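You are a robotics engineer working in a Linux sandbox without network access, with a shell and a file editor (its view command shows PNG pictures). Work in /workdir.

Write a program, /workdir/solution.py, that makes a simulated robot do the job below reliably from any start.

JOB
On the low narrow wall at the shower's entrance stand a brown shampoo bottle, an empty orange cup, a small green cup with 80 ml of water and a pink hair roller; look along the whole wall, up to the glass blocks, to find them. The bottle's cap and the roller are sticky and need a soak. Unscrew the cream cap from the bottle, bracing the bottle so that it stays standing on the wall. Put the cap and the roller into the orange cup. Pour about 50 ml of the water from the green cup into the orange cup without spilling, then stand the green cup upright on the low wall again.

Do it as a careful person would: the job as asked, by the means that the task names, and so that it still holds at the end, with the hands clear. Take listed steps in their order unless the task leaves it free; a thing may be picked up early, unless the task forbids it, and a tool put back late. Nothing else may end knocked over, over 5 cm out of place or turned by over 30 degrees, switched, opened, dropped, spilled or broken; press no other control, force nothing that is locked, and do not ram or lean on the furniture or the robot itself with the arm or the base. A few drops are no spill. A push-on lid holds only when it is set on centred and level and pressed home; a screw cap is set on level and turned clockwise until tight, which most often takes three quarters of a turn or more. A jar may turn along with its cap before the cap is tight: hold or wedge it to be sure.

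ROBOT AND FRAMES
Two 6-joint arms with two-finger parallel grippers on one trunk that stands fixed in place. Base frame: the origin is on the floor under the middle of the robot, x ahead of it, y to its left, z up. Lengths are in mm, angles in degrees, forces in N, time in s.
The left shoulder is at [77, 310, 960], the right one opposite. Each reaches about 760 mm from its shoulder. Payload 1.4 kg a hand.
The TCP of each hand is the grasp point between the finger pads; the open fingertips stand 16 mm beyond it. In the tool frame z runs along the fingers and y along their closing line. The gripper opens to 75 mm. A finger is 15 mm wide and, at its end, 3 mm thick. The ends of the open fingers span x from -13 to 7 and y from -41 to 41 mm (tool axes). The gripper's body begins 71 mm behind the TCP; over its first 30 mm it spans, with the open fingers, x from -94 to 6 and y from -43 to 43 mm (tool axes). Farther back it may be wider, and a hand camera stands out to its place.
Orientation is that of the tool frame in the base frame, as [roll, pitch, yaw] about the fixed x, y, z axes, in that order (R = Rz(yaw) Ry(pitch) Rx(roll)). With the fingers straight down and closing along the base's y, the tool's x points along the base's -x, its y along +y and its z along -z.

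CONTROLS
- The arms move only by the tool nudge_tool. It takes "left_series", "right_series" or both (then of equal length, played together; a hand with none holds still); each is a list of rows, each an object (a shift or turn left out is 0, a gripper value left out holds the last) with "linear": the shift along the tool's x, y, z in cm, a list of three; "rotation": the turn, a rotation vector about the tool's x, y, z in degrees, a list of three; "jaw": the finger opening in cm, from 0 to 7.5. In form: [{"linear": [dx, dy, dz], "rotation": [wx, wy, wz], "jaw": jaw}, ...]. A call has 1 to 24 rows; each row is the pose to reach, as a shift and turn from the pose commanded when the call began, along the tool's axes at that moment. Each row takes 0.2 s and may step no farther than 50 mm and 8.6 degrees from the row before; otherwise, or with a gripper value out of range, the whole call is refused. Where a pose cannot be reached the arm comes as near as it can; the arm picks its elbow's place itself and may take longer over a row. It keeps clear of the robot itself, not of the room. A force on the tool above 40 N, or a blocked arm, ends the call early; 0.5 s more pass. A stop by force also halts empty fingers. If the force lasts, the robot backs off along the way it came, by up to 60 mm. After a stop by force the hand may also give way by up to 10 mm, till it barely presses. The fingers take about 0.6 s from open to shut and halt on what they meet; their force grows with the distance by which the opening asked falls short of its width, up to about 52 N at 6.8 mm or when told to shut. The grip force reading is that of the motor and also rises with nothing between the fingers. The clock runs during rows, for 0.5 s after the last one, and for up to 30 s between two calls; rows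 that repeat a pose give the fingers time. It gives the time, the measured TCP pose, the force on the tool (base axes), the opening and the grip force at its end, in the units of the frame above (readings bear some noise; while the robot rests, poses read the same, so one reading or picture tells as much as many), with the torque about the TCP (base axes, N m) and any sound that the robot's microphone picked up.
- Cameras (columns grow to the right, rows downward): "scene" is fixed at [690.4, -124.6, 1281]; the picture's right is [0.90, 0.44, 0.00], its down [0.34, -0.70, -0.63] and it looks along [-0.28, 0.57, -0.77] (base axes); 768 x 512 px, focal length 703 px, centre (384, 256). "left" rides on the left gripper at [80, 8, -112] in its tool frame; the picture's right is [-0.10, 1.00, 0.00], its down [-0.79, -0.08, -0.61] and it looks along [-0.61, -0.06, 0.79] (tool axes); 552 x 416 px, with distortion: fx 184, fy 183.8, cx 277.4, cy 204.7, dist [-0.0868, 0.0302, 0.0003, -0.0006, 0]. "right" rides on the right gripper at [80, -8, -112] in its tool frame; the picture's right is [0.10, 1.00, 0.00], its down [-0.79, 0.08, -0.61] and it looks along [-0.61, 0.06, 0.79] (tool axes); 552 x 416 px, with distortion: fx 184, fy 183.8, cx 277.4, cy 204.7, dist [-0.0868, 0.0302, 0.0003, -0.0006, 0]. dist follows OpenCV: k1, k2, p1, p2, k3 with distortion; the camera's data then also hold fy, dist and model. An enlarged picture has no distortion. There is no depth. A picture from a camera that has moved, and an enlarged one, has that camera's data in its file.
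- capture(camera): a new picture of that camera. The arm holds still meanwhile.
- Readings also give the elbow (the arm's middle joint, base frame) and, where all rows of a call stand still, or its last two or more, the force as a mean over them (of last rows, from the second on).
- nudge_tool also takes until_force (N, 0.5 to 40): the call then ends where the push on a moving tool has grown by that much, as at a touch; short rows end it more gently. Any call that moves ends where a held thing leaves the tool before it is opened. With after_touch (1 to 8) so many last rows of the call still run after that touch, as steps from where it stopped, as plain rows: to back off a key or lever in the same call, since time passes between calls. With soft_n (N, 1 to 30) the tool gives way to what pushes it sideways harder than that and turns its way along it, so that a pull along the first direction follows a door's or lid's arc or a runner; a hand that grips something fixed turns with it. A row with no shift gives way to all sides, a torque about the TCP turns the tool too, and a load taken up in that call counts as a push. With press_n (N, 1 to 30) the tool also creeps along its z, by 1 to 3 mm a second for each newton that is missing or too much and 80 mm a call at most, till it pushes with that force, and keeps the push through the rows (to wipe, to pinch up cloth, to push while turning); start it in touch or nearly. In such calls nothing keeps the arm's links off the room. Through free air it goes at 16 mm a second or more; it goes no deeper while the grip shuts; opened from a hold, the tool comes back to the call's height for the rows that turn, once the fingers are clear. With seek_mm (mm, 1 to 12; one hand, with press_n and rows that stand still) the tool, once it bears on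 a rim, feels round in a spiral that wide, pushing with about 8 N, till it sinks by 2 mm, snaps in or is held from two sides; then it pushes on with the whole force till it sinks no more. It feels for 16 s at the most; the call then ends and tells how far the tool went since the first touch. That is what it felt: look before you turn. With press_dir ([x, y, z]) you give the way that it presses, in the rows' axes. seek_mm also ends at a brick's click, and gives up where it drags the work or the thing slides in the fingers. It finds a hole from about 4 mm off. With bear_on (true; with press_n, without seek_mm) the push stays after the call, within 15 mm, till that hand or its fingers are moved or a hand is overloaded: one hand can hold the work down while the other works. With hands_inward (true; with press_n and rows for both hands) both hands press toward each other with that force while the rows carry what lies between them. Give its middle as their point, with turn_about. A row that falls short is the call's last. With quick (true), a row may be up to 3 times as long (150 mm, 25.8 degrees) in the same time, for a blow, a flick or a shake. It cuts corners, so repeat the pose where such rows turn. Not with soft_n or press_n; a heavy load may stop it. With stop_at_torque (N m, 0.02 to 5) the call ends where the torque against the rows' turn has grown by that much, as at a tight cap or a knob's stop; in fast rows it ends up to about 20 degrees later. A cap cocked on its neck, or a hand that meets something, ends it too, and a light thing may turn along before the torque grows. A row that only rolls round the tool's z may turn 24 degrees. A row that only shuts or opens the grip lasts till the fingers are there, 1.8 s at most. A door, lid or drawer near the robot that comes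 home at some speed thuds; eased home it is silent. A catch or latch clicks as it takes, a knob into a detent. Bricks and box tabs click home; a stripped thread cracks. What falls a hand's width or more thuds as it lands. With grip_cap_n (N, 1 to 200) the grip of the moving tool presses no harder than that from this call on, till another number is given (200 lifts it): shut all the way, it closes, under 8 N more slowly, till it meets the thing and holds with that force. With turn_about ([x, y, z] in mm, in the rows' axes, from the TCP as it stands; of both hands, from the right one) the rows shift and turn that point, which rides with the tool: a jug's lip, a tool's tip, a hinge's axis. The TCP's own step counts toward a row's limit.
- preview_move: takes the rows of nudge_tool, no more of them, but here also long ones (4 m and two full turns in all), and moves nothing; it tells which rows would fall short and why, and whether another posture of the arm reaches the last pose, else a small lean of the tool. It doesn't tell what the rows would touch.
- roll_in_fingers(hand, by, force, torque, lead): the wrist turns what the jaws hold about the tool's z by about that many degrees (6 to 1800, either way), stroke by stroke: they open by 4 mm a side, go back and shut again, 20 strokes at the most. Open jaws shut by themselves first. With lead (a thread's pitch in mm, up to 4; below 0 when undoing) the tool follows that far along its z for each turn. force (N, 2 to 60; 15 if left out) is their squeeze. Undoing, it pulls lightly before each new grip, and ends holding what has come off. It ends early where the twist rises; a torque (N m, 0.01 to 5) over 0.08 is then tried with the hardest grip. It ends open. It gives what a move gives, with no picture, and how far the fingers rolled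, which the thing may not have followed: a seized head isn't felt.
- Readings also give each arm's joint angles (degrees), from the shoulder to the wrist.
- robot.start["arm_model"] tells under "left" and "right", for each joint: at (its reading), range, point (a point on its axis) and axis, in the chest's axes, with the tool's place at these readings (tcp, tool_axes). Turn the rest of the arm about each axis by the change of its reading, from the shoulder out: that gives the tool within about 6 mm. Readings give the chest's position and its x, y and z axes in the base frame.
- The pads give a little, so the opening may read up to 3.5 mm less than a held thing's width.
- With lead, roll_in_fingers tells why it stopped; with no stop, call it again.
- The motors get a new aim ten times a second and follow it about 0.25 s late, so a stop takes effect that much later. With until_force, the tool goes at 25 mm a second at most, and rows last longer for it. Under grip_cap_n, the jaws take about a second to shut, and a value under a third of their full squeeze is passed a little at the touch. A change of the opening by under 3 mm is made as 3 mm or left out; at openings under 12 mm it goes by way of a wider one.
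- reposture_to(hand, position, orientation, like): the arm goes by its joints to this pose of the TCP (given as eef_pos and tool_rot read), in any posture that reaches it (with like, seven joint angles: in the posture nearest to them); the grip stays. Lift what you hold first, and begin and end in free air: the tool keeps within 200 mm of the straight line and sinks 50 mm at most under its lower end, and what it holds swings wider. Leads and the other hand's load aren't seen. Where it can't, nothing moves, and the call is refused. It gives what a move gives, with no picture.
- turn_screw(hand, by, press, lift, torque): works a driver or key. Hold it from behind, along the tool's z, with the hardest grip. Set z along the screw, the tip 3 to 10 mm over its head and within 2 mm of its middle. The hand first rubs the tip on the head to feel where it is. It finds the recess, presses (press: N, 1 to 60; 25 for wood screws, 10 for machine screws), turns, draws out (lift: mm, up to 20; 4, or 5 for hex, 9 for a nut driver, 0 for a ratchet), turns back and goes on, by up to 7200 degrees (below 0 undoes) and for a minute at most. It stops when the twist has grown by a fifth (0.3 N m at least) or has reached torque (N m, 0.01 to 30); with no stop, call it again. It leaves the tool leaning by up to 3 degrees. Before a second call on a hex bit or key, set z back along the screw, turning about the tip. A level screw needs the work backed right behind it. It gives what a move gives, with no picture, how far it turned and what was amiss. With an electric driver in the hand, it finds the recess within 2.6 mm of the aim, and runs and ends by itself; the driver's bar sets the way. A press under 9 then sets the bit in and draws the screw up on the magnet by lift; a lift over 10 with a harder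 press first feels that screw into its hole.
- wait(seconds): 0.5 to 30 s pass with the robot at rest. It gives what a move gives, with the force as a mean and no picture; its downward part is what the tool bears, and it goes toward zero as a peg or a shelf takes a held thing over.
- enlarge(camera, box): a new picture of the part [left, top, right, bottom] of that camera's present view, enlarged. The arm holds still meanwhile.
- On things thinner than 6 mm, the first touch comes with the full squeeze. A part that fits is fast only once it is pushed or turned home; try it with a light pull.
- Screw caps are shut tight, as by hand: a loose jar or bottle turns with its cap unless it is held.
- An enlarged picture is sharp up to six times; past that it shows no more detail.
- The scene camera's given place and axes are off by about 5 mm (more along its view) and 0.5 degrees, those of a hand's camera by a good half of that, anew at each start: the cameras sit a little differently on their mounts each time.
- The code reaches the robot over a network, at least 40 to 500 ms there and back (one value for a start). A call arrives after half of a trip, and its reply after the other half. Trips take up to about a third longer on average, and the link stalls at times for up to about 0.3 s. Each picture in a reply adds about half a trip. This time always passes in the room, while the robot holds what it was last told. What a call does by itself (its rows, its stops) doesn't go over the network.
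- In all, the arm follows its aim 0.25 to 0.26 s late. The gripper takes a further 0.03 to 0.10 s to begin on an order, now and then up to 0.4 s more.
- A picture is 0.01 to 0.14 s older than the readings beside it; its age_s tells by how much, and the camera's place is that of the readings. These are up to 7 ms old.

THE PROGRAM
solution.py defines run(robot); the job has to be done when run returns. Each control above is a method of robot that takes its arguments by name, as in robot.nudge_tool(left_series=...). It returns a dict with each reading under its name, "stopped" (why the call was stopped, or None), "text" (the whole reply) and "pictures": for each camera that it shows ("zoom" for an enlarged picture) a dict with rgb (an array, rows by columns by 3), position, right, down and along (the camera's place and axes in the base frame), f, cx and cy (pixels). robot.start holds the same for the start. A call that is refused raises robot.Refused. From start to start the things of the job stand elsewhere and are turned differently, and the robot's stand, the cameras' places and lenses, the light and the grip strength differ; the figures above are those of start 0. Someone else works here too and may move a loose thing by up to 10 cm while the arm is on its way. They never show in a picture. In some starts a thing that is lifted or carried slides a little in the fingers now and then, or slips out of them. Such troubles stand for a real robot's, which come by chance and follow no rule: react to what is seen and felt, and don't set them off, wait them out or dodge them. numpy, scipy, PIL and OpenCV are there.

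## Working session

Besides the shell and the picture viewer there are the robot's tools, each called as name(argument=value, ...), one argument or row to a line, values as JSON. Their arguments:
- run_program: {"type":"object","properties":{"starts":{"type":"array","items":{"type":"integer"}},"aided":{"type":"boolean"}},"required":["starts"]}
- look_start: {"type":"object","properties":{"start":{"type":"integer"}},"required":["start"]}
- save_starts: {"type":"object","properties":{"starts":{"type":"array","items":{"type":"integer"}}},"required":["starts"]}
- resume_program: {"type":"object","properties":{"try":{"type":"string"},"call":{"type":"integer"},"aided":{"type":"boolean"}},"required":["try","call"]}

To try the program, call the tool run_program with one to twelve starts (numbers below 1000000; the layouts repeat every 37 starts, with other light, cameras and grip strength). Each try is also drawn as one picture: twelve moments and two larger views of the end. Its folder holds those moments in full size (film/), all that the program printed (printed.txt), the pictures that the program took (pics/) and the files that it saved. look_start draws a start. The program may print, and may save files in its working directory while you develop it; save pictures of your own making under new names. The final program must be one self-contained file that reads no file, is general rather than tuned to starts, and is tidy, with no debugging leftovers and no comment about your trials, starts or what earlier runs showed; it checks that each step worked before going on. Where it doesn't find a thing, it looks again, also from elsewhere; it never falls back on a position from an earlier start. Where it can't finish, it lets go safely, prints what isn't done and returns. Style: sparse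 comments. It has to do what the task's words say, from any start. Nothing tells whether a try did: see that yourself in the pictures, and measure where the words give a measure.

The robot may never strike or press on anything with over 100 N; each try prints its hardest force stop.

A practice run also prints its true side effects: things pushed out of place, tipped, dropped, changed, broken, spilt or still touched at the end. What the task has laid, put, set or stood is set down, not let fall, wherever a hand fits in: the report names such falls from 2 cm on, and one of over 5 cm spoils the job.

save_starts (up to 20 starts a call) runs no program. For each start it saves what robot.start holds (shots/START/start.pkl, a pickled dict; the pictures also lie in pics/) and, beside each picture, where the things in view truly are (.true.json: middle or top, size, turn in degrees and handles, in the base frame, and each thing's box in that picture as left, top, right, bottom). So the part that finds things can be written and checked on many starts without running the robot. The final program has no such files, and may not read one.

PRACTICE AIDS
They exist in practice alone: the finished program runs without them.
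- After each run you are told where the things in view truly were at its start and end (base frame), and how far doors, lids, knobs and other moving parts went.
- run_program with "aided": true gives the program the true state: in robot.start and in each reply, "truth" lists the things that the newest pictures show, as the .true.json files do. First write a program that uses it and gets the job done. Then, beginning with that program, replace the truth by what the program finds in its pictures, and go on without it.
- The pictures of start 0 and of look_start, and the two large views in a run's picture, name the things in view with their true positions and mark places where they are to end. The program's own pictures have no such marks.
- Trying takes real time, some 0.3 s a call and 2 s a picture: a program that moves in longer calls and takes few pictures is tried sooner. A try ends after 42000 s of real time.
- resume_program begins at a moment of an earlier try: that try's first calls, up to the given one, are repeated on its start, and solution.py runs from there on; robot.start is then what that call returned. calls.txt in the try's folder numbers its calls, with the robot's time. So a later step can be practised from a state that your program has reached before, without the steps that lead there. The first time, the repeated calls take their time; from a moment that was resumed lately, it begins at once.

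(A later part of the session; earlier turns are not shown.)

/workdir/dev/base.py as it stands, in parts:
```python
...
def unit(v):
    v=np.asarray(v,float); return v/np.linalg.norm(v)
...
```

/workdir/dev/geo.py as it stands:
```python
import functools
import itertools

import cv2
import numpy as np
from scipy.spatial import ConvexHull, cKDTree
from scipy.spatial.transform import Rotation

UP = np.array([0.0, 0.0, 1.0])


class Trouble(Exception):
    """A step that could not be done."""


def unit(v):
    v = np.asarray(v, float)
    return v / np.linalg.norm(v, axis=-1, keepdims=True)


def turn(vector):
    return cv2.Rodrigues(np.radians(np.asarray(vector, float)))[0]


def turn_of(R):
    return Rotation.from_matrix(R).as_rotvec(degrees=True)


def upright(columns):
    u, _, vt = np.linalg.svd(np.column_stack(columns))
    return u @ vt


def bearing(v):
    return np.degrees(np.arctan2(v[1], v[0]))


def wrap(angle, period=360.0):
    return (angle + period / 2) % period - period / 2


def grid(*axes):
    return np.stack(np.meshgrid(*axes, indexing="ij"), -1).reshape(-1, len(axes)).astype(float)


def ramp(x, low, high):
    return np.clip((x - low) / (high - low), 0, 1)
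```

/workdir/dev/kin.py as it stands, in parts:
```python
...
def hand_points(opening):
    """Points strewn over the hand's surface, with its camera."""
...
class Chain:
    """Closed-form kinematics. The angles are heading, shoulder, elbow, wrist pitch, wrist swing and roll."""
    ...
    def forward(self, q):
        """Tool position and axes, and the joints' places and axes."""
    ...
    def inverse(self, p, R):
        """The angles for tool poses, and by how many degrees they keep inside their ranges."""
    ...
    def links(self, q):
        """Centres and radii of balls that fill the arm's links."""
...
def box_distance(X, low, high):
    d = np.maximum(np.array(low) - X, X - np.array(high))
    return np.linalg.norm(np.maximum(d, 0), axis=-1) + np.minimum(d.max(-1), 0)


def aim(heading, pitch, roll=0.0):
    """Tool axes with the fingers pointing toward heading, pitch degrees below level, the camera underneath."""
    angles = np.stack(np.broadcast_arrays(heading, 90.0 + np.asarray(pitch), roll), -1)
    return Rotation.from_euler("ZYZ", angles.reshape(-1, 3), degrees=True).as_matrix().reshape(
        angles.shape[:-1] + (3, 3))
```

View /tmp/o.png

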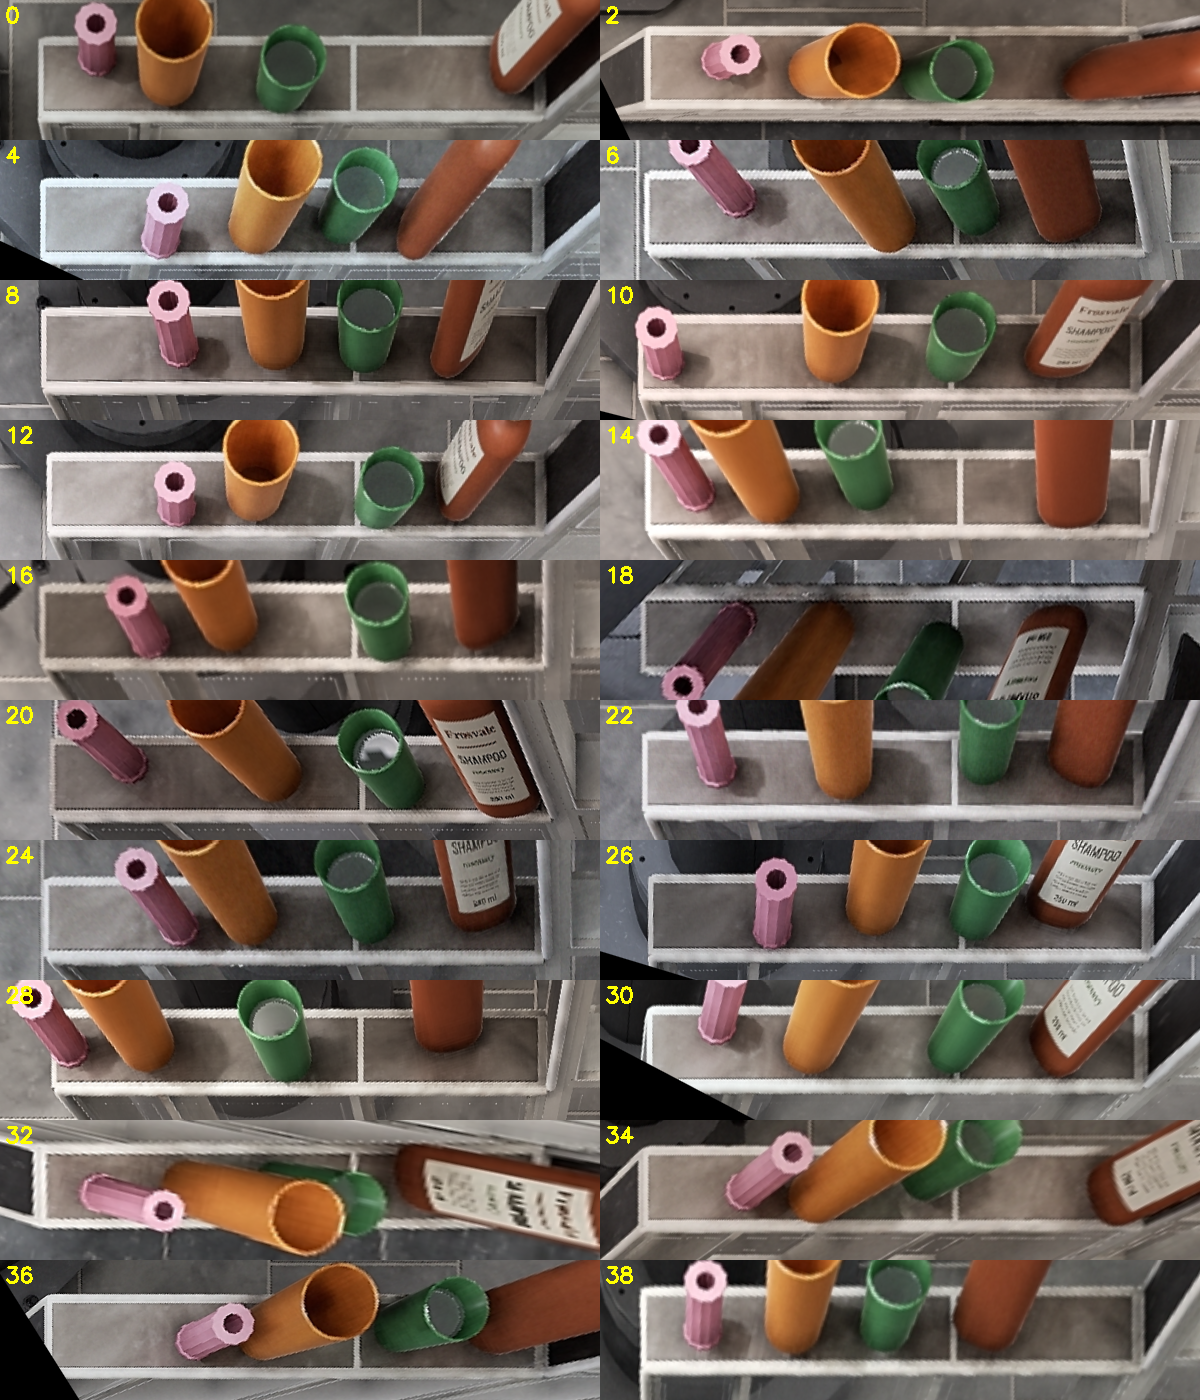

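```bash
cd /workdir/dev && cat t_flex.py | head -30; python3 - <<'E'
import pickle,numpy as np
np.set_printoptions(precision=2,suppress=True,linewidth=200)
O=pickle.load(open('flex.pkl','rb'))
G={}
for o in O: G.setdefault((o['f'],o['s']),[]).append(o)
for k,L in G.items():
    d=np.array([o['qc']-o['q'] for o in L]); s=np.array([o['qc']-o['prev'] for o in L]); m=np.abs(s)>4
    a=np.where(m,d*np.sign(s),np.nan)
    print(k[0][8:20],k[1][0],np.nanmedian(a,0),np.nanstd(a,0),np.nanmean(np.where(m,d-np.nanmedian(a,0)*np.sign(s),np.nan),0))
D=pickle.load(open('../runs/006_start1/D.pkl','rb'))
for d in D[1:4]:
    p=d[-1]; print({k:(v.shape if k=='rgb' else v) for k,v in p.items()})
print(D[6][4]['text']); print(D[0][1]['truth'])
E
cat ../runs/006_start1/printed.txt | tail -20
```

```text
from base import *
for f in ['geo','vis','fit','kin']: exec(open(f+'.py').read())
np.set_printoptions(precision=2)
OUT=[o for o in pickle.load(open('flex.pkl','rb')) if o['n']>=2]
def parts(o):
    C=Chain.__new__(Chain); C.__dict__=o['C']
    p,R,P,A=C.forward(o['q'])
    J=np.vstack([np.radians(np.cross(A,p-P)).T,A.T])
    M=[(p+R@[-40,0,-115],1.0,6),(P[4],.4,4),(P[3],.5,3),((P[2]+P[3])/2,.5,3),(P[2],1.2,2)]
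    tau=np.array([sum(m*np.cross(c-P[j],-9.81e-3*UP)@A[j] for c,m,n in M if j<n) for j in range(6)])
    return J,tau,R
G={}
for o in OUT: G.setdefault((o['f'][-12:-6],o['s']),[]).append(o)
W=np.array([1,1,1,6,6,6])
for name in ['off','off+mount','off+mount+tau','off+mount+tau+sgn','off+mount+tau+sgn+dir','off+mount+tau+sgn+base','off+mount+tau+sgn+harm']:
    RES=[]; PAR=[]
    for k,L in G.items():
        A=[];b=[]
        for o in L:
            J,tau,R=parts(o); cols=[J*2]
            if 'mount' in name: cols+=[np.vstack([R*2,np.zeros((3,3))]),np.vstack([np.radians(np.cross(R.T,R@[-80,0,112])).T,R])*.3]
            if 'tau' in name: cols+=[(J*tau)[:,1:5]*.5]
            if 'sgn' in name: cols+=[(J*np.tanh(tau/.1))[:,1:]*.5]
            if 'dir' in name: cols+=[(J*np.sign(o['q']-o['prev']))*.5]
            if 'base' in name: cols+=[np.vstack([np.eye(3)*3,np.zeros((3,3))]),np.vstack([np.radians(np.cross(np.eye(3),o['p']-[60,0,860])).T,np.eye(3)])*.5]
            if 'harm' in name: cols+=[J*np.radians(o['q']-[0,70,100,0,0,0])*.5]
            A.append(np.hstack(cols)*W[:,None]); b.append(np.r_[o['pt']-o['p'],turn_of(o['Rt']@o['R'].T)]*W)
        A=np.array(A); b=np.array(b); 
        sol=lambda A,b:np.linalg.solve(np.einsum('nij,nik->jk',A,A)+np.eye(A.shape[2])*.7,np.einsum('nij,ni->j',A,b))
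        for i in range(len(A)):
006_start1/D l [0.24 0.68 0.2  0.23 0.49 0.28] [0.15 0.34 0.63 0.51 0.06 0.16] [-0.04  0.02 -0.33  0.13  0.05 -0.08]
006_start1/D r [0.26 0.86 0.27 0.12 0.35 0.34] [0.14 0.4  0.5  0.33 0.15 0.17] [ 0.06 -0.06 -0.17  0.03  0.09  0.11]
006_start17/ l [0.19 0.68 0.12 0.43 0.18 0.32] [0.21 0.19 0.42 0.41 0.18 0.18] [ 0.06 -0.06 -0.01 -0.04  0.03 -0.02]
006_start17/ r [0.22 0.99 0.41 0.37 0.36 0.31] [0.04 0.23 0.6  0.47 0.11 0.12] [ 0.    0.04 -0.27 -0.03 -0.01  0.06]
006_start18/ l [0.31 0.65 0.19 0.37 0.3  0.3 ] [0.14 0.25 0.46 0.39 0.22 0.14] [ 0.01 -0.05 -0.1  -0.09 -0.07  0.01]
006_start18/ r [0.22 0.62 0.27 0.38 0.36 0.18] [0.11 0.32 0.38 0.33 0.18 0.21] [-0.   -0.07 -0.11 -0.04 -0.1   0.04]
006_start29/ l [0.21 0.81 0.32 0.45 0.34 0.38] [0.12 0.25 0.37 0.27 0.09 0.16] [ 0.01 -0.1  -0.08 -0.02 -0.02  0.04]
006_start8/D l [0.28 0.84 0.29 0.27 0.29 0.26] [0.13 0.29 0.38 0.49 0.09 0.2 ] [ 0.01  0.07 -0.14 -0.1   0.05  0.06]
006_start8/D r [0.15 0.75 0.36 0.42 0.36 0.2 ] [0.09 0.22 0.29 0.33 0.19 0.17] [ 0.04 -0.18  0.11 -0.19  0.01 -0.07]
{'position': array([ 809.6,   81.2, 1192.9]), 'right': array([0.2 , 0.98, 0.  ]), 'down': array([ 0.71, -0.14, -0.69]), 'along': array([-0.68,  0.14, -0.72]), 'f': 703.4, 'cx': 384.0, 'cy': 256.0, 'age_s': 0.108, 'rgb': (512, 768, 3)}
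{'position': array([ 809.6,   81.2, 1192.9]), 'right': array([0.2 , 0.98, 0.  ]), 'down': array([ 0.71, -0.14, -0.69]), 'along': array([-0.68,  0.14, -0.72]), 'f': 3234.6, 'cx': 413.9, 'cy': -321.1, 'age_s': 0.128, 'rgb': (512, 768, 3)}
{'position': array([ 809.6,   81.2, 1192.9]), 'right': array([0.2 , 0.98, 0.  ]), 'down': array([ 0.71, -0.14, -0.69]), 'along': array([-0.68,  0.14, -0.72]), 'f': 3234.6, 'cx': 1126.7, 'cy': -454.5, 'age_s': 0.114, 'rgb': (512, 768, 3)}
t: 9.7
left_eef_pos: [298.3, -3.3, 604.5]
left_tool_rot: [-148.8, 5.4, -131.3]
left_contact_force: [0.0, 1.6, 1.2]
left_ft_torque: [0.03, 0.0, -0.08]
left_opening: 75.0
left_grasp_force: 0.1
left_joint angles: [49.1, 66.3, 0.0, 128.3, -45.1, 98.6, 93.9]
left_elbow: [231.0, 101.9, 1066.0]
right_eef_pos: [379.1, -420.5, 822.1]
right_tool_rot: [-179.9, -0.5, -179.9]
right_contact_force: [4.6, -1.2, -0.7]
right_ft_torque: [-0.04, 0.02, -0.02]
right_opening: 75.0
right_grasp_force: 0.1
right_joint angles: [-18.3, 32.7, 0.0, 99.5, 48.2, 90.3, -18.3]
right_elbow: [213.8, -351.0, 1182.1]
left joints allow a turn about the tool's z of: [120.0, -20.0]
chest position: [0.0, 0.0, 959.9]
chest axes: [[1.0, 0.0, 0.0], [0.0, 1.0, 0.0], [0.0, 0.0, 1.0]]
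[{'name': 'shampoo bottle', 'centre': [351.0, 266.0, 521.0], 'size': [68.0, 41.0, 162.0], 'yaw': -117.0, 'tilt': 0, 'foot_top_z': [440.0, 602.0]}, {'name': 'shampoo bottle cap', 'centre': [351.0, 266.0, 615.0], 'size': [31.0, 31.0, 22.0], 'yaw': -117.0, 'tilt': 0, 'foot_top_z': [604.0, 626.0]}, {'name': 'rinsing cup', 'centre': [348.0, 76.0, 488.0], 'size': [68.0, 66.0, 95.0], 'yaw': 55.0, 'tilt': 0, 'foot_top_z': [440.0, 535.0]}, {'name': 'heated roller', 'centre': [354.0, -14.0, 470.0], 'size': [38.0, 36.0, 60.0], 'yaw': 17.0, 'tilt': 0, 'foot_top_z': [440.0, 500.0]}, {'name': 'dosing cup', 'centre': [350.0, 168.0, 470.0], 'size': [60.0, 58.0, 60.0], 'yaw': 0.0, 'tilt': 0, 'foot_top_z': [440.0, 500.0]}, {'name': 'shower ledge', 'top': [350.0, 180.0, 440.0], 'size': [72.0, 440.0], 'yaw': 0.0}]
```

```bash
cd /workdir/dev && cat > e5.py <<'E'
import pickle
def run(robot):
    r=robot.start; D=[]
    C={s:Chain(r['arm_model'][s],np.array(r['chest position'])) for s in ['left','right']}
    pose=lambda o,s:(np.array(o[s+'_eef_pos']),Rotation.from_euler('xyz',o[s+'_tool_rot'],degrees=True).as_matrix())
    rpy=lambda R:Rotation.from_matrix(R).as_euler('xyz',degrees=True).tolist()
    rng=np.random.default_rng(1)
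    def pre(s,cur,p,R):
        p0,R0=cur
        return robot.preview_move(**{s+'_series':[{'linear':(R0.T@(p-p0)/10).tolist(),'rotation':turn_of(R0.T@R).tolist()}]})['text']
    def rep(s,p,R):
        o=robot.reposture_to(hand=s,position=list(map(float,p)),orientation=rpy(R)); return pose(o,s),o
    rep('left',[230,520,850],aim(0,90))
    cur,o=rep('right',[345,100,720],aim(55,35))
    HP=hand_points(75)
    n=0
    while n<160:
        p=np.array([rng.uniform(290,400),rng.uniform(150,330),rng.uniform(500,640)]); R=aim(bearing(p-C['right'].base)+rng.normal()*12,rng.uniform(0,70))
        q,room=C['right'].inverse(p,R)
        if room<1: continue
        B,rad=C['right'].links(q); c=(box_distance(B,(-75,-422,797),(160,422,857))-rad).min()
        if not -35<c<35: continue
        n+=1; D.append(('body','right',q,pre('right',cur,p,R)))
    rep('right',[300,-300,800],aim(0,90))
    cur,o=rep('left',[330,150,720],aim(-30,90)); n=0
    while n<120:
        p=np.array([rng.uniform(250,400),rng.uniform(-150,300),rng.uniform(470,640)]); R=aim(bearing(p-C['left'].base)+rng.normal()*20,rng.uniform(10,110),rng.uniform(-60,60))
        q,room=C['left'].inverse(p,R)
        if room<1: continue
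        B,rad=C['left'].links(q); X=np.vstack([B,HP@R.T+p]); c=(box_distance(X,(-75,-422,797),(160,422,857))-np.r_[rad,0*HP[:,0]]).min()
        if not -25<c<40: continue
        n+=1; D.append(('body','left',q,pre('left',cur,p,R)))
    rep('left',[300,400,850],aim(0,90))
    cr,o=rep('right',[380,140,720],aim(58,15)); D.append(('rightpose',o))
    robot.nudge_tool(right_series=[{'jaw':4.0}]*4,left_series=[{'jaw':3.5}]*4)
    cur,o=rep('left',[390,280,850],aim(30,90)); D.append(('leftpose',o)); cr=pose(o,'right')
    tree=cKDTree(hand_points(40)@cr[1].T+cr[0]); n=0
    while n<200:
        p=cr[0]+np.array([15,25,60])+rng.normal(size=3)*15; R=aim(rng.uniform(-70,140),90)
        q,room=C['left'].inverse(p,R)
        if room<1: continue
        c=tree.query(hand_points(35)@R.T+p)[0].min()
        if c>40: continue
        n+=1; D.append(('arms',c,q,pre('left',cur,p,R)))
    pickle.dump((r['arm_model'],r['chest position'],D),open('D.pkl','wb'))
E
cat geo.py vis.py fit.py kin.py e5.py > ../solution.py
```

```text
(no output)
```

run_program(
  starts=[36],
  aided=true,
)

```text
start 36: the program ran to its end; ended at 100 s after 488 calls; force stops 0; side effects: none; picture: runs/007_start36/film.png
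truly, at the start (base frame, mm): shampoo bottle middle [341.0, 411.0, 521.0], turned -137.0 degrees; shampoo bottle cap middle [341.0, 411.0, 615.0], turned -137.0 degrees; rinsing cup middle [347.0, 192.0, 488.0], turned -87.0 degrees; heated roller middle [356.0, 122.0, 470.0], turned 9.0 degrees; dosing cup middle [342.0, 328.0, 470.0], turned -94.0 degrees; shower ledge top [350.0, 230.0, 440.0], turned 0.0 degrees
truly, at the end (base frame, mm): shampoo bottle middle [341.0, 411.0, 521.0], turned -137.0 degrees; shampoo bottle cap middle [341.0, 411.0, 615.0], turned -137.0 degrees; rinsing cup middle [347.0, 192.0, 488.0], turned -87.0 degrees; heated roller middle [356.0, 122.0, 470.0], turned 9.0 degrees; dosing cup middle [342.0, 328.0, 470.0], turned -94.0 degrees; shower ledge top [350.0, 230.0, 440.0], turned 0.0 degrees
truly, parts that move: washing machine program dial turns from 0 (shut) to 315 (open) degrees: -0 at the start, -0 to -0 on the way, -0 at the end
```

```bash
cd /workdir/dev && cat > t_self.py <<'E'
from base import *
import collections,re
for f in ['geo','vis','fit','kin']: exec(open(f+'.py').read())
M,ch,D=pickle.load(open('../runs/007_start36/D.pkl','rb'))
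C={s:Chain(M[s],np.array(ch)) for s in M}
print(collections.Counter((d[0],d[1] if d[0]=='body' else '',re.sub(r'[-\d.]+','#',d[3])[:200]) for d in D if len(d)==4))
HP=hand_points(75)
for s in C:
    L=[]
    for d in D:
        if d[0]=='body' and d[1]==s:
            B,rad=C[s].links(d[2]); c=(box_distance(B,(-75,-422,797),(160,422,857))-rad); p,R=C[s].forward(d[2])[:2]
            L.append((round(c.min()),int(c.argmin()),round(box_distance(HP@R.T+p,(-75,-422,797),(160,422,857)).min()),'ok' if 'every row' in d[3] else 'X'))
    print(s,' '.join(f'{a}/{b}{"" if c>40 else "h%d"%c}{e}' for a,b,c,e in sorted(L)))
print(' '.join(f"{d[1]:.0f}{'ok' if 'every row' in d[3] else 'X'}" for d in sorted([d for d in D if d[0]=='arms'],key=lambda d:d[1])))
E
python3 t_self.py
```

```text
Counter({('arms', '', 'every row is in reach'): 200, ('body', 'left', 'every row is in reach'): 80, ('body', 'right', 'every row is in reach'): 72, ('body', 'right', "right hand would fall short: row # (row #: the arm would meet the robot's body; short by # mm and # degrees; no clear posture reaches the last pose from here; it does with the tool turned by [#, #, #]"): 55, ('body', 'left', "left hand would fall short: row # (row #: the arm would meet the robot's body; short by # mm and # degrees; no clear posture reaches the last pose from here; it does with the tool turned by [#, #, #] "): 39, ('body', 'right', "right hand would fall short: row # (row #: the arm would meet the robot's body; short by # mm and # degrees; no clear posture reaches the last pose from here)"): 33, ('body', 'left', "left hand would fall short: row # (row #: the arm would meet the robot's body; short by # mm and # degrees; another posture of the arm reaches the last pose)"): 1})
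left -23/16h30X -22/16X -21/11X -21/13X -20/14X -20/16X -19/14X -17/16h15X -16/16h36X -15/16h29X -14/8X -14/16h28X -12/15X -9/15X -8/8X -8/16h39X -6/16X -6/16X -6/16X -4/6X -4/14X -4/16h16X -4/16h33X -4/16X -3/16X -2/12X -1/13X 0/16h35X 0/16X 1/16h38X 2/16X 4/16X 4/16X 5/16X 5/16X 6/8X 7/13X 7/16X 8/16ok 9/4ok 9/12X 10/16ok 12/14ok 12/16ok 12/16ok 13/16ok 14/16ok 15/16ok 15/16ok 16/16h39ok 16/16ok 16/16ok 16/16ok 17/6ok 17/16ok 17/16ok 17/16ok 18/5ok 18/6ok 18/8ok 18/14ok 18/16ok 20/16ok 20/16ok 20/16ok 20/16ok 21/8ok 21/15X 21/16ok 22/13ok 22/15ok 22/16ok 23/14ok 23/16ok 23/16ok 24/16ok 24/16ok 25/4ok 25/16ok 25/16ok 27/14ok 28/5ok 28/16ok 29/4ok 29/8ok 29/8ok 29/15ok 29/16ok 30/14ok 30/16ok 30/16ok 31/4ok 31/14ok 31/16ok 31/16ok 32/4ok 32/5ok 32/15ok 32/16ok 33/4ok 33/5ok 33/5ok 33/16ok 34/14ok 34/16ok 35/5ok 35/13ok 35/14ok 35/16ok 36/3ok 36/12ok 37/3ok 37/16ok 37/16ok 38/3ok 38/16ok 38/16ok 39/4ok 39/16ok 79/0h36ok
right -34/8X -33/8X -32/8X -31/8X -30/7X -30/8X -28/8X -26/8X -26/13X -25/7X -24/8X -23/6X -22/7X -21/8X -21/8X -21/8X -21/8X -19/7X -18/8X -18/8X -17/8X -17/8X -17/12X -16/8X -15/6X -15/8X -14/14h39X -13/8X -13/8X -13/12X -12/8X -11/6X -10/6X -9/8X -8/8X -7/8X -7/8X -7/8X -7/8X -6/8X -6/11X -5/8X -4/8X -4/8X -4/8X -4/8X -3/8X -3/8X -3/8X -3/11X -2/12X -1/6X -1/6X 0/8X 0/8X 0/16X 1/8X 2/8X 3/8X 3/14X 4/6X 4/8ok 4/8X 4/8X 4/12X 5/6X 5/8X 5/8X 5/8X 5/8X 5/13X 6/8X 7/8ok 7/12X 9/6X 9/13ok 9/13ok 11/6ok 11/8ok 11/8X 11/16X 12/6X 12/8X 13/8X 13/12X 13/12ok 13/13ok 14/8ok 14/8X 15/8ok 15/8X 15/8ok 15/12ok 15/13ok 16/5ok 16/8ok 16/11ok 17/6ok 19/12ok 19/12ok 19/13ok 19/13ok 20/8ok 20/12ok 21/8ok 21/8X 21/8X 21/8X 21/13ok 22/5ok 22/8ok 22/8X 22/12ok 23/8ok 23/8ok 23/8X 23/12X 23/13ok 23/13ok 24/8ok 24/13ok 25/8ok 25/8ok 25/12ok 25/13ok 26/6ok 26/8ok 26/12ok 26/13ok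 27/12ok 27/13ok 27/13ok 27/13ok 27/16ok 28/8X 28/12ok 28/14ok 28/16ok 28/16ok 29/12ok 29/16ok 30/8ok 30/8ok 30/13ok 31/12ok 31/12ok 32/8ok 32/8ok 32/8ok 32/11ok 32/13ok 32/13ok 33/8ok 33/8ok 33/8ok 33/8ok 33/14ok 34/8ok 34/8ok 34/16ok
1ok 1ok 1ok 1ok 1ok 1ok 1ok 1ok 2ok 2ok 2ok 2ok 2ok 2ok 2ok 2ok 2ok 2ok 2ok 2ok 2ok 2ok 2ok 2ok 2ok 3ok 3ok 3ok 3ok 3ok 3ok 3ok 3ok 4ok 4ok 4ok 4ok 5ok 5ok 6ok 6ok 6ok 6ok 6ok 7ok 7ok 7ok 7ok 8ok 8ok 8ok 8ok 9ok 9ok 9ok 9ok 10ok 10ok 10ok 11ok 11ok 11ok 11ok 11ok 12ok 12ok 12ok 12ok 13ok 13ok 13ok 13ok 14ok 14ok 14ok 14ok 14ok 15ok 15ok 15ok 15ok 15ok 15ok 15ok 15ok 16ok 16ok 16ok 16ok 16ok 16ok 17ok 17ok 17ok 17ok 17ok 18ok 18ok 18ok 18ok 18ok 18ok 19ok 19ok 19ok 19ok 19ok 19ok 19ok 19ok 19ok 20ok 20ok 21ok 21ok 21ok 21ok 21ok 21ok 21ok 22ok 22ok 22ok 22ok 22ok 22ok 23ok 23ok 23ok 23ok 23ok 23ok 23ok 23ok 23ok 23ok 23ok 23ok 23ok 24ok 24ok 24ok 24ok 24ok 24ok 25ok 25ok 25ok 25ok 25ok 25ok 25ok 26ok 26ok 26ok 26ok 27ok 27ok 27ok 27ok 27ok 27ok 28ok 28ok 28ok 28ok 28ok 28ok 29ok 29ok 29ok 29ok 29ok 30ok 30ok 30ok 30ok 31ok 31ok 31ok 31ok 31ok 32ok 32ok 32ok 32ok 32ok 33ok 33ok 34ok 34ok 35ok 36ok 36ok 37ok 37ok 38ok 39ok 39ok 39ok
```

```bash
cd /workdir/dev && cat >> t_self.py <<'E'
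print()
L=[]
for d in D:
    if d[0]=='body':
        s=d[1]; B,rad=C[s].links(d[2]); c=(box_distance(B,(-75,-422,797),(160,422,857))-rad)
        m=re.search(r'short by ([\d.]+) mm and ([\d.]+)',d[3])
        if c.min()>6 and (m or c.min()<16): L.append((round(c.min()),s[0],int(c.argmin()),d[2].round().tolist(),B[c.argmin()].round().tolist(),c[[5,6,7,8,9,11,12,13]].round().tolist(),m.groups() if m else 'ok'))
for l in sorted(L,key=lambda l:l[0]): print(*l)
E
python3 t_self.py | tail -62
```

```text
Counter({('arms', '', 'every row is in reach'): 200, ('body', 'left', 'every row is in reach'): 80, ('body', 'right', 'every row is in reach'): 72, ('body', 'right', "right hand would fall short: row # (row #: the arm would meet the robot's body; short by # mm and # degrees; no clear posture reaches the last pose from here; it does with the tool turned by [#, #, #]"): 55, ('body', 'left', "left hand would fall short: row # (row #: the arm would meet the robot's body; short by # mm and # degrees; no clear posture reaches the last pose from here; it does with the tool turned by [#, #, #] "): 39, ('body', 'right', "right hand would fall short: row # (row #: the arm would meet the robot's body; short by # mm and # degrees; no clear posture reaches the last pose from here)"): 33, ('body', 'left', "left hand would fall short: row # (row #: the arm would meet the robot's body; short by # mm and # degrees; another posture of the arm reaches the last pose)"): 1})
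left -23/16h30X -22/16X -21/11X -21/13X -20/14X -20/16X -19/14X -17/16h15X -16/16h36X -15/16h29X -14/8X -14/16h28X -12/15X -9/15X -8/8X -8/16h39X -6/16X -6/16X -6/16X -4/6X -4/14X -4/16h16X -4/16h33X -4/16X -3/16X -2/12X -1/13X 0/16h35X 0/16X 1/16h38X 2/16X 4/16X 4/16X 5/16X 5/16X 6/8X 7/13X 7/16X 8/16ok 9/4ok 9/12X 10/16ok 12/14ok 12/16ok 12/16ok 13/16ok 14/16ok 15/16ok 15/16ok 16/16h39ok 16/16ok 16/16ok 16/16ok 17/6ok 17/16ok 17/16ok 17/16ok 18/5ok 18/6ok 18/8ok 18/14ok 18/16ok 20/16ok 20/16ok 20/16ok 20/16ok 21/8ok 21/15X 21/16ok 22/13ok 22/15ok 22/16ok 23/14ok 23/16ok 23/16ok 24/16ok 24/16ok 25/4ok 25/16ok 25/16ok 27/14ok 28/5ok 28/16ok 29/4ok 29/8ok 29/8ok 29/15ok 29/16ok 30/14ok 30/16ok 30/16ok 31/4ok 31/14ok 31/16ok 31/16ok 32/4ok 32/5ok 32/15ok 32/16ok 33/4ok 33/5ok 33/5ok 33/16ok 34/14ok 34/16ok 35/5ok 35/13ok 35/14ok 35/16ok 36/3ok 36/12ok 37/3ok 37/16ok 37/16ok 38/3ok 38/16ok 38/16ok 39/4ok 39/16ok 79/0h36ok
right -34/8X -33/8X -32/8X -31/8X -30/7X -30/8X -28/8X -26/8X -26/13X -25/7X -24/8X -23/6X -22/7X -21/8X -21/8X -21/8X -21/8X -19/7X -18/8X -18/8X -17/8X -17/8X -17/12X -16/8X -15/6X -15/8X -14/14h39X -13/8X -13/8X -13/12X -12/8X -11/6X -10/6X -9/8X -8/8X -7/8X -7/8X -7/8X -7/8X -6/8X -6/11X -5/8X -4/8X -4/8X -4/8X -4/8X -3/8X -3/8X -3/8X -3/11X -2/12X -1/6X -1/6X 0/8X 0/8X 0/16X 1/8X 2/8X 3/8X 3/14X 4/6X 4/8ok 4/8X 4/8X 4/12X 5/6X 5/8X 5/8X 5/8X 5/8X 5/13X 6/8X 7/8ok 7/12X 9/6X 9/13ok 9/13ok 11/6ok 11/8ok 11/8X 11/16X 12/6X 12/8X 13/8X 13/12X 13/12ok 13/13ok 14/8ok 14/8X 15/8ok 15/8X 15/8ok 15/12ok 15/13ok 16/5ok 16/8ok 16/11ok 17/6ok 19/12ok 19/12ok 19/13ok 19/13ok 20/8ok 20/12ok 21/8ok 21/8X 21/8X 21/8X 21/13ok 22/5ok 22/8ok 22/8X 22/12ok 23/8ok 23/8ok 23/8X 23/12X 23/13ok 23/13ok 24/8ok 24/13ok 25/8ok 25/8ok 25/12ok 25/13ok 26/6ok 26/8ok 26/12ok 26/13ok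 27/12ok 27/13ok 27/13ok 27/13ok 27/16ok 28/8X 28/12ok 28/14ok 28/16ok 28/16ok 29/12ok 29/16ok 30/8ok 30/8ok 30/13ok 31/12ok 31/12ok 32/8ok 32/8ok 32/8ok 32/11ok 32/13ok 32/13ok 33/8ok 33/8ok 33/8ok 33/8ok 33/14ok 34/8ok 34/8ok 34/16ok
1ok 1ok 1ok 1ok 1ok 1ok 1ok 1ok 2ok 2ok 2ok 2ok 2ok 2ok 2ok 2ok 2ok 2ok 2ok 2ok 2ok 2ok 2ok 2ok 2ok 3ok 3ok 3ok 3ok 3ok 3ok 3ok 3ok 4ok 4ok 4ok 4ok 5ok 5ok 6ok 6ok 6ok 6ok 6ok 7ok 7ok 7ok 7ok 8ok 8ok 8ok 8ok 9ok 9ok 9ok 9ok 10ok 10ok 10ok 11ok 11ok 11ok 11ok 11ok 12ok 12ok 12ok 12ok 13ok 13ok 13ok 13ok 14ok 14ok 14ok 14ok 14ok 15ok 15ok 15ok 15ok 15ok 15ok 15ok 15ok 16ok 16ok 16ok 16ok 16ok 16ok 17ok 17ok 17ok 17ok 17ok 18ok 18ok 18ok 18ok 18ok 18ok 19ok 19ok 19ok 19ok 19ok 19ok 19ok 19ok 19ok 20ok 20ok 21ok 21ok 21ok 21ok 21ok 21ok 21ok 22ok 22ok 22ok 22ok 22ok 22ok 23ok 23ok 23ok 23ok 23ok 23ok 23ok 23ok 23ok 23ok 23ok 23ok 23ok 24ok 24ok 24ok 24ok 24ok 24ok 25ok 25ok 25ok 25ok 25ok 25ok 25ok 26ok 26ok 26ok 26ok 27ok 27ok 27ok 27ok 27ok 27ok 28ok 28ok 28ok 28ok 28ok 28ok 29ok 29ok 29ok 29ok 29ok 30ok 30ok 30ok 30ok 31ok 31ok 31ok 31ok 31ok 32ok 32ok 32ok 32ok 32ok 33ok 33ok 34ok 34ok 35ok 36ok 36ok 37ok 37ok 38ok 39ok 39ok 39ok

6 r 8 [60.0, 106.0, 37.0, 1.0, 5.0, -6.0] [196.0, -63.0, 886.0] [21.0, 15.0, 13.0, 6.0, 53.0, 47.0, 56.0, 67.0] ('5.0', '0.0')
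6 l 8 [-64.0, 104.0, 40.0, 33.0, 0.0, 2.0] [182.0, 52.0, 897.0] [29.0, 23.0, 18.0, 6.0, 55.0, 33.0, 37.0, 46.0] ('3.0', '0.0')
7 r 12 [69.0, 97.0, 55.0, -32.0, -7.0, 4.0] [197.0, 54.0, 868.0] [49.0, 46.0, 43.0, 29.0, 71.0, 21.0, 7.0, 12.0] ('8.0', '0.0')
7 r 8 [65.0, 103.0, 44.0, -6.0, -6.0, 7.0] [176.0, -48.0, 901.0] [32.0, 26.0, 20.0, 7.0, 54.0, 24.0, 27.0, 35.0] ok
7 l 16 [-32.0, 72.0, 144.0, -61.0, 11.0, -36.0] [209.0, 208.0, 807.0] [142.0, 159.0, 176.0, 185.0, 199.0, 140.0, 109.0, 80.0] ('4.0', '1.0')
7 l 13 [-63.0, 94.0, 103.0, -71.0, 32.0, -27.0] [199.0, 32.0, 796.0] [60.0, 58.0, 58.0, 49.0, 60.0, 17.0, 12.0, 7.0] ('3.0', '1.0')
8 l 16 [-47.0, 67.0, 137.0, -54.0, 8.0, 21.0] [210.0, 141.0, 816.0] [148.0, 162.0, 177.0, 182.0, 191.0, 130.0, 98.0, 69.0] ok
9 r 13 [66.0, 87.0, 92.0, -53.0, -16.0, 11.0] [201.0, 17.0, 843.0] [83.0, 85.0, 87.0, 79.0, 100.0, 39.0, 15.0, 9.0] ok
9 r 6 [57.0, 109.0, 50.0, -59.0, 10.0, -2.0] [180.0, -117.0, 891.0] [13.0, 9.0, 12.0, 10.0, 50.0, 58.0, 65.0, 76.0] ('8.0', '1.0')
9 r 13 [69.0, 94.0, 54.0, -27.0, -18.0, 10.0] [201.0, 78.0, 858.0] [59.0, 57.0, 55.0, 43.0, 86.0, 36.0, 15.0, 9.0] ok
9 l 4 [-46.0, 115.0, 66.0, -65.0, -35.0, -44.0] [174.0, 183.0, 893.0] [10.0, 20.0, 35.0, 41.0, 82.0, 91.0, 99.0, 115.0] ok
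9 l 12 [-62.0, 102.0, 99.0, -79.0, 19.0, 38.0] [201.0, 38.0, 792.0] [34.0, 28.0, 26.0, 16.0, 31.0, 15.0, 9.0, 20.0] ('27.0', '8.0')
10 l 16 [-5.0, 77.0, 146.0, -81.0, -40.0, 89.0] [212.0, 286.0, 801.0] [146.0, 166.0, 188.0, 200.0, 224.0, 162.0, 129.0, 98.0] ok
11 r 16 [63.0, 77.0, 107.0, -70.0, 1.0, -0.0] [206.0, -14.0, 772.0] [115.0, 121.0, 128.0, 125.0, 141.0, 79.0, 48.0, 23.0] ('27.0', '3.0')
11 r 6 [55.0, 110.0, 41.0, -34.0, 13.0, -6.0] [186.0, -122.0, 889.0] [12.0, 11.0, 17.0, 17.0, 57.0, 70.0, 80.0, 92.0] ok
11 r 8 [60.0, 105.0, 69.0, -75.0, 1.0, -0.0] [196.0, -61.0, 893.0] [26.0, 20.0, 18.0, 11.0, 45.0, 36.0, 38.0, 46.0] ('19.0', '3.0')
11 r 8 [63.0, 103.0, 40.0, -32.0, -7.0, 3.0] [188.0, -54.0, 900.0] [31.0, 25.0, 21.0, 11.0, 60.0, 40.0, 44.0, 54.0] ok
12 r 6 [56.0, 109.0, 52.0, -43.0, 24.0, -12.0] [182.0, -117.0, 893.0] [15.0, 12.0, 15.0, 13.0, 53.0, 59.0, 66.0, 77.0] ('6.0', '1.0')
12 r 8 [60.0, 105.0, 62.0, -65.0, -14.0, 3.0] [197.0, -62.0, 893.0] [26.0, 21.0, 19.0, 12.0, 50.0, 41.0, 45.0, 52.0] ('12.0', '2.0')
12 l 14 [-61.0, 88.0, 106.0, -50.0, 25.0, -52.0] [203.0, 36.0, 788.0] [78.0, 79.0, 82.0, 76.0, 87.0, 35.0, 20.0, 15.0] ok
12 l 16 [-58.0, 76.0, 117.0, -54.0, 27.0, -24.0] [208.0, 65.0, 772.0] [118.0, 125.0, 134.0, 134.0, 145.0, 85.0, 56.0, 34.0] ok
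12 l 16 [-3.0, 90.0, 140.0, -77.0, -9.0, 42.0] [195.0, 293.0, 756.0] [116.0, 136.0, 158.0, 170.0, 201.0, 144.0, 115.0, 88.0] ok
13 r 12 [67.0, 101.0, 49.0, -7.0, -19.0, 23.0] [205.0, 50.0, 856.0] [38.0, 33.0, 28.0, 14.0, 58.0, 17.0, 13.0, 21.0] ok
13 r 12 [65.0, 97.0, 78.0, -67.0, -9.0, 3.0] [205.0, 16.0, 833.0] [49.0, 46.0, 42.0, 31.0, 57.0, 13.0, 13.0, 14.0] ('6.0', '0.0')
13 r 8 [62.0, 103.0, 55.0, -56.0, -4.0, 1.0] [188.0, -54.0, 901.0] [32.0, 26.0, 23.0, 13.0, 54.0, 33.0, 38.0, 45.0] ('7.0', '1.0')
13 r 13 [67.0, 87.0, 84.0, -55.0, -22.0, 10.0] [205.0, 34.0, 851.0] [82.0, 84.0, 85.0, 77.0, 104.0, 45.0, 20.0, 13.0] ok
13 l 16 [-22.0, 88.0, 138.0, -77.0, -5.0, -47.0] [197.0, 244.0, 756.0] [111.0, 128.0, 147.0, 157.0, 184.0, 130.0, 103.0, 79.0] ok
14 r 8 [64.0, 102.0, 47.0, -9.0, -18.0, 20.0] [180.0, -49.0, 907.0] [36.0, 31.0, 26.0, 14.0, 61.0, 31.0, 32.0, 40.0] ok
14 r 8 [60.0, 104.0, 70.0, -66.0, -4.0, 1.0] [198.0, -61.0, 896.0] [28.0, 23.0, 22.0, 14.0, 49.0, 38.0, 40.0, 47.0] ('18.0', '1.0')
14 l 16 [-14.0, 68.0, 150.0, -71.0, -24.0, 61.0] [216.0, 262.0, 829.0] [163.0, 183.0, 204.0, 216.0, 235.0, 171.0, 137.0, 105.0] ok
15 r 13 [63.0, 93.0, 94.0, -77.0, 1.0, -0.0] [207.0, -8.0, 807.0] [64.0, 62.0, 62.0, 54.0, 71.0, 23.0, 17.0, 15.0] ok
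15 r 12 [65.0, 97.0, 75.0, -67.0, -6.0, 2.0] [207.0, 22.0, 838.0] [49.0, 46.0, 43.0, 31.0, 60.0, 16.0, 15.0, 17.0] ok
15 r 8 [65.0, 101.0, 30.0, 7.0, 7.0, -7.0] [179.0, -48.0, 909.0] [37.0, 32.0, 27.0, 15.0, 69.0, 46.0, 42.0, 47.0] ok
15 r 8 [58.0, 106.0, 51.0, -59.0, 13.0, -2.0] [206.0, -69.0, 886.0] [22.0, 18.0, 19.0, 15.0, 57.0, 56.0, 64.0, 72.0] ok
15 r 8 [63.0, 102.0, 65.0, -51.0, 8.0, -4.0] [187.0, -53.0, 905.0] [34.0, 29.0, 25.0, 15.0, 51.0, 28.0, 32.0, 36.0] ('15.0', '1.0')
15 l 16 [-61.0, 75.0, 109.0, -54.0, -19.0, 37.0] [214.0, 24.0, 780.0] [121.0, 128.0, 136.0, 135.0, 152.0, 90.0, 60.0, 35.0] ok
15 l 16 [-40.0, 79.0, 133.0, -60.0, 13.0, -78.0] [211.0, 172.0, 771.0] [118.0, 131.0, 145.0, 150.0, 166.0, 112.0, 86.0, 65.0] ok
16 r 8 [62.0, 102.0, 42.0, 3.0, -5.0, 8.0] [189.0, -54.0, 905.0] [34.0, 29.0, 26.0, 16.0, 64.0, 43.0, 46.0, 56.0] ok
16 l 16 [-12.0, 66.0, 151.0, -80.0, -8.0, -30.0] [218.0, 265.0, 837.0] [168.0, 188.0, 210.0, 222.0, 241.0, 176.0, 142.0, 109.0] ok
16 l 16 [-65.0, 65.0, 103.0, -24.0, 12.0, -18.0] [218.0, -35.0, 846.0] [151.0, 163.0, 174.0, 175.0, 204.0, 141.0, 108.0, 76.0] ok
16 l 16 [-67.0, 80.0, 88.0, -11.0, 17.0, -73.0] [215.0, -59.0, 781.0] [106.0, 111.0, 116.0, 111.0, 140.0, 79.0, 48.0, 24.0] ok
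21 r 8 [61.0, 102.0, 69.0, -68.0, -22.0, 5.0] [195.0, -56.0, 907.0] [36.0, 32.0, 30.0, 21.0, 56.0, 36.0, 39.0, 43.0] ('8.0', '1.0')
21 r 8 [60.0, 102.0, 80.0, -69.0, -3.0, 1.0] [200.0, -60.0, 904.0] [33.0, 29.0, 29.0, 21.0, 51.0, 36.0, 35.0, 41.0] ('20.0', '1.0')
21 r 8 [60.0, 102.0, 70.0, -62.0, -23.0, 8.0] [198.0, -59.0, 904.0] [34.0, 30.0, 29.0, 21.0, 55.0, 39.0, 41.0, 46.0] ('11.0', '1.0')
21 l 15 [-36.0, 93.0, 134.0, -83.0, 4.0, -2.0] [199.0, 198.0, 761.0] [83.0, 95.0, 110.0, 116.0, 137.0, 93.0, 71.0, 50.0] ('39.0', '6.0')
22 r 8 [61.0, 101.0, 72.0, -68.0, 1.0, -0.0] [193.0, -55.0, 910.0] [38.0, 33.0, 31.0, 22.0, 55.0, 33.0, 35.0, 38.0] ('11.0', '1.0')
23 r 12 [63.0, 99.0, 82.0, -72.0, -12.0, 4.0] [215.0, 1.0, 822.0] [45.0, 41.0, 39.0, 29.0, 55.0, 23.0, 23.0, 24.0] ('10.0', '1.0')
23 r 8 [58.0, 104.0, 71.0, -68.0, 1.0, -0.0] [208.0, -67.0, 898.0] [30.0, 27.0, 28.0, 23.0, 59.0, 50.0, 52.0, 58.0] ('6.0', '1.0')
28 r 8 [58.0, 102.0, 78.0, -68.0, 9.0, -4.0] [209.0, -65.0, 905.0] [35.0, 32.0, 34.0, 28.0, 61.0, 48.0, 48.0, 52.0] ('8.0', '1.0')
```

```bash
cd /workdir/dev && cat > t_self2.py <<'E'
from base import *
import collections,re
from scipy.optimize import differential_evolution
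for f in ['geo','vis','fit','kin']: exec(open(f+'.py').read())
M,ch,D=pickle.load(open('../runs/007_start36/D.pkl','rb'))
C={s:Chain(M[s],np.array(ch)) for s in M}
D=[d for d in D if d[0]=='body']; ok=np.array(['every row' in d[3] for d in D])
c0=np.array([(box_distance(C[d[1]].links(d[2])[0],(-75,-422,797),(160,422,857))-C[d[1]].links(d[2])[1]) for d in D])
P=np.array([C[d[1]].forward(d[2])[2] for d in D]); A=np.array([C[d[1]].forward(d[2])[3] for d in D])
E=P[:,2]; f=unit(P[:,3]-E); n=np.cross(A[:,1],f); l=A[:,1]
def cl(x):
    X=E+x[0]*f+x[1]*n
    return np.minimum.reduce([c0[:,:8].min(1)-x[3],c0[:,8]-x[4],c0[:,9:14].min(1)-x[5],c0[:,14:].min(1)-x[6],box_distance(X,(-75,-422,797),(160,422,857))-x[2]])
def loss(x): return np.log1p(np.exp(-np.where(ok,1,-1)*cl(x)/1.5)).sum()
r=differential_evolution(loss,[(-40,160),(-60,90),(0,80),(-5,20),(-5,20),(-5,20),(-5,20)],seed=1,tol=1e-4)
print(r.x,r.fun); c=cl(r.x); print(np.sort(c[ok])[:10],np.sort(c[~ok])[-10:])
E
python3 t_self2.py
```

```text
[ 12.3 -44.1  80.    6.8   2.2   8.9   9.4] 36.086618550091124
[-5.1 -5.  -1.6 -1.5 -1.   0.6  0.6  1.   2.1  2.1] [-1.4 -0.9 -0.4 -0.3  0.2  0.5  1.1  4.8  6.4 11.8]
```

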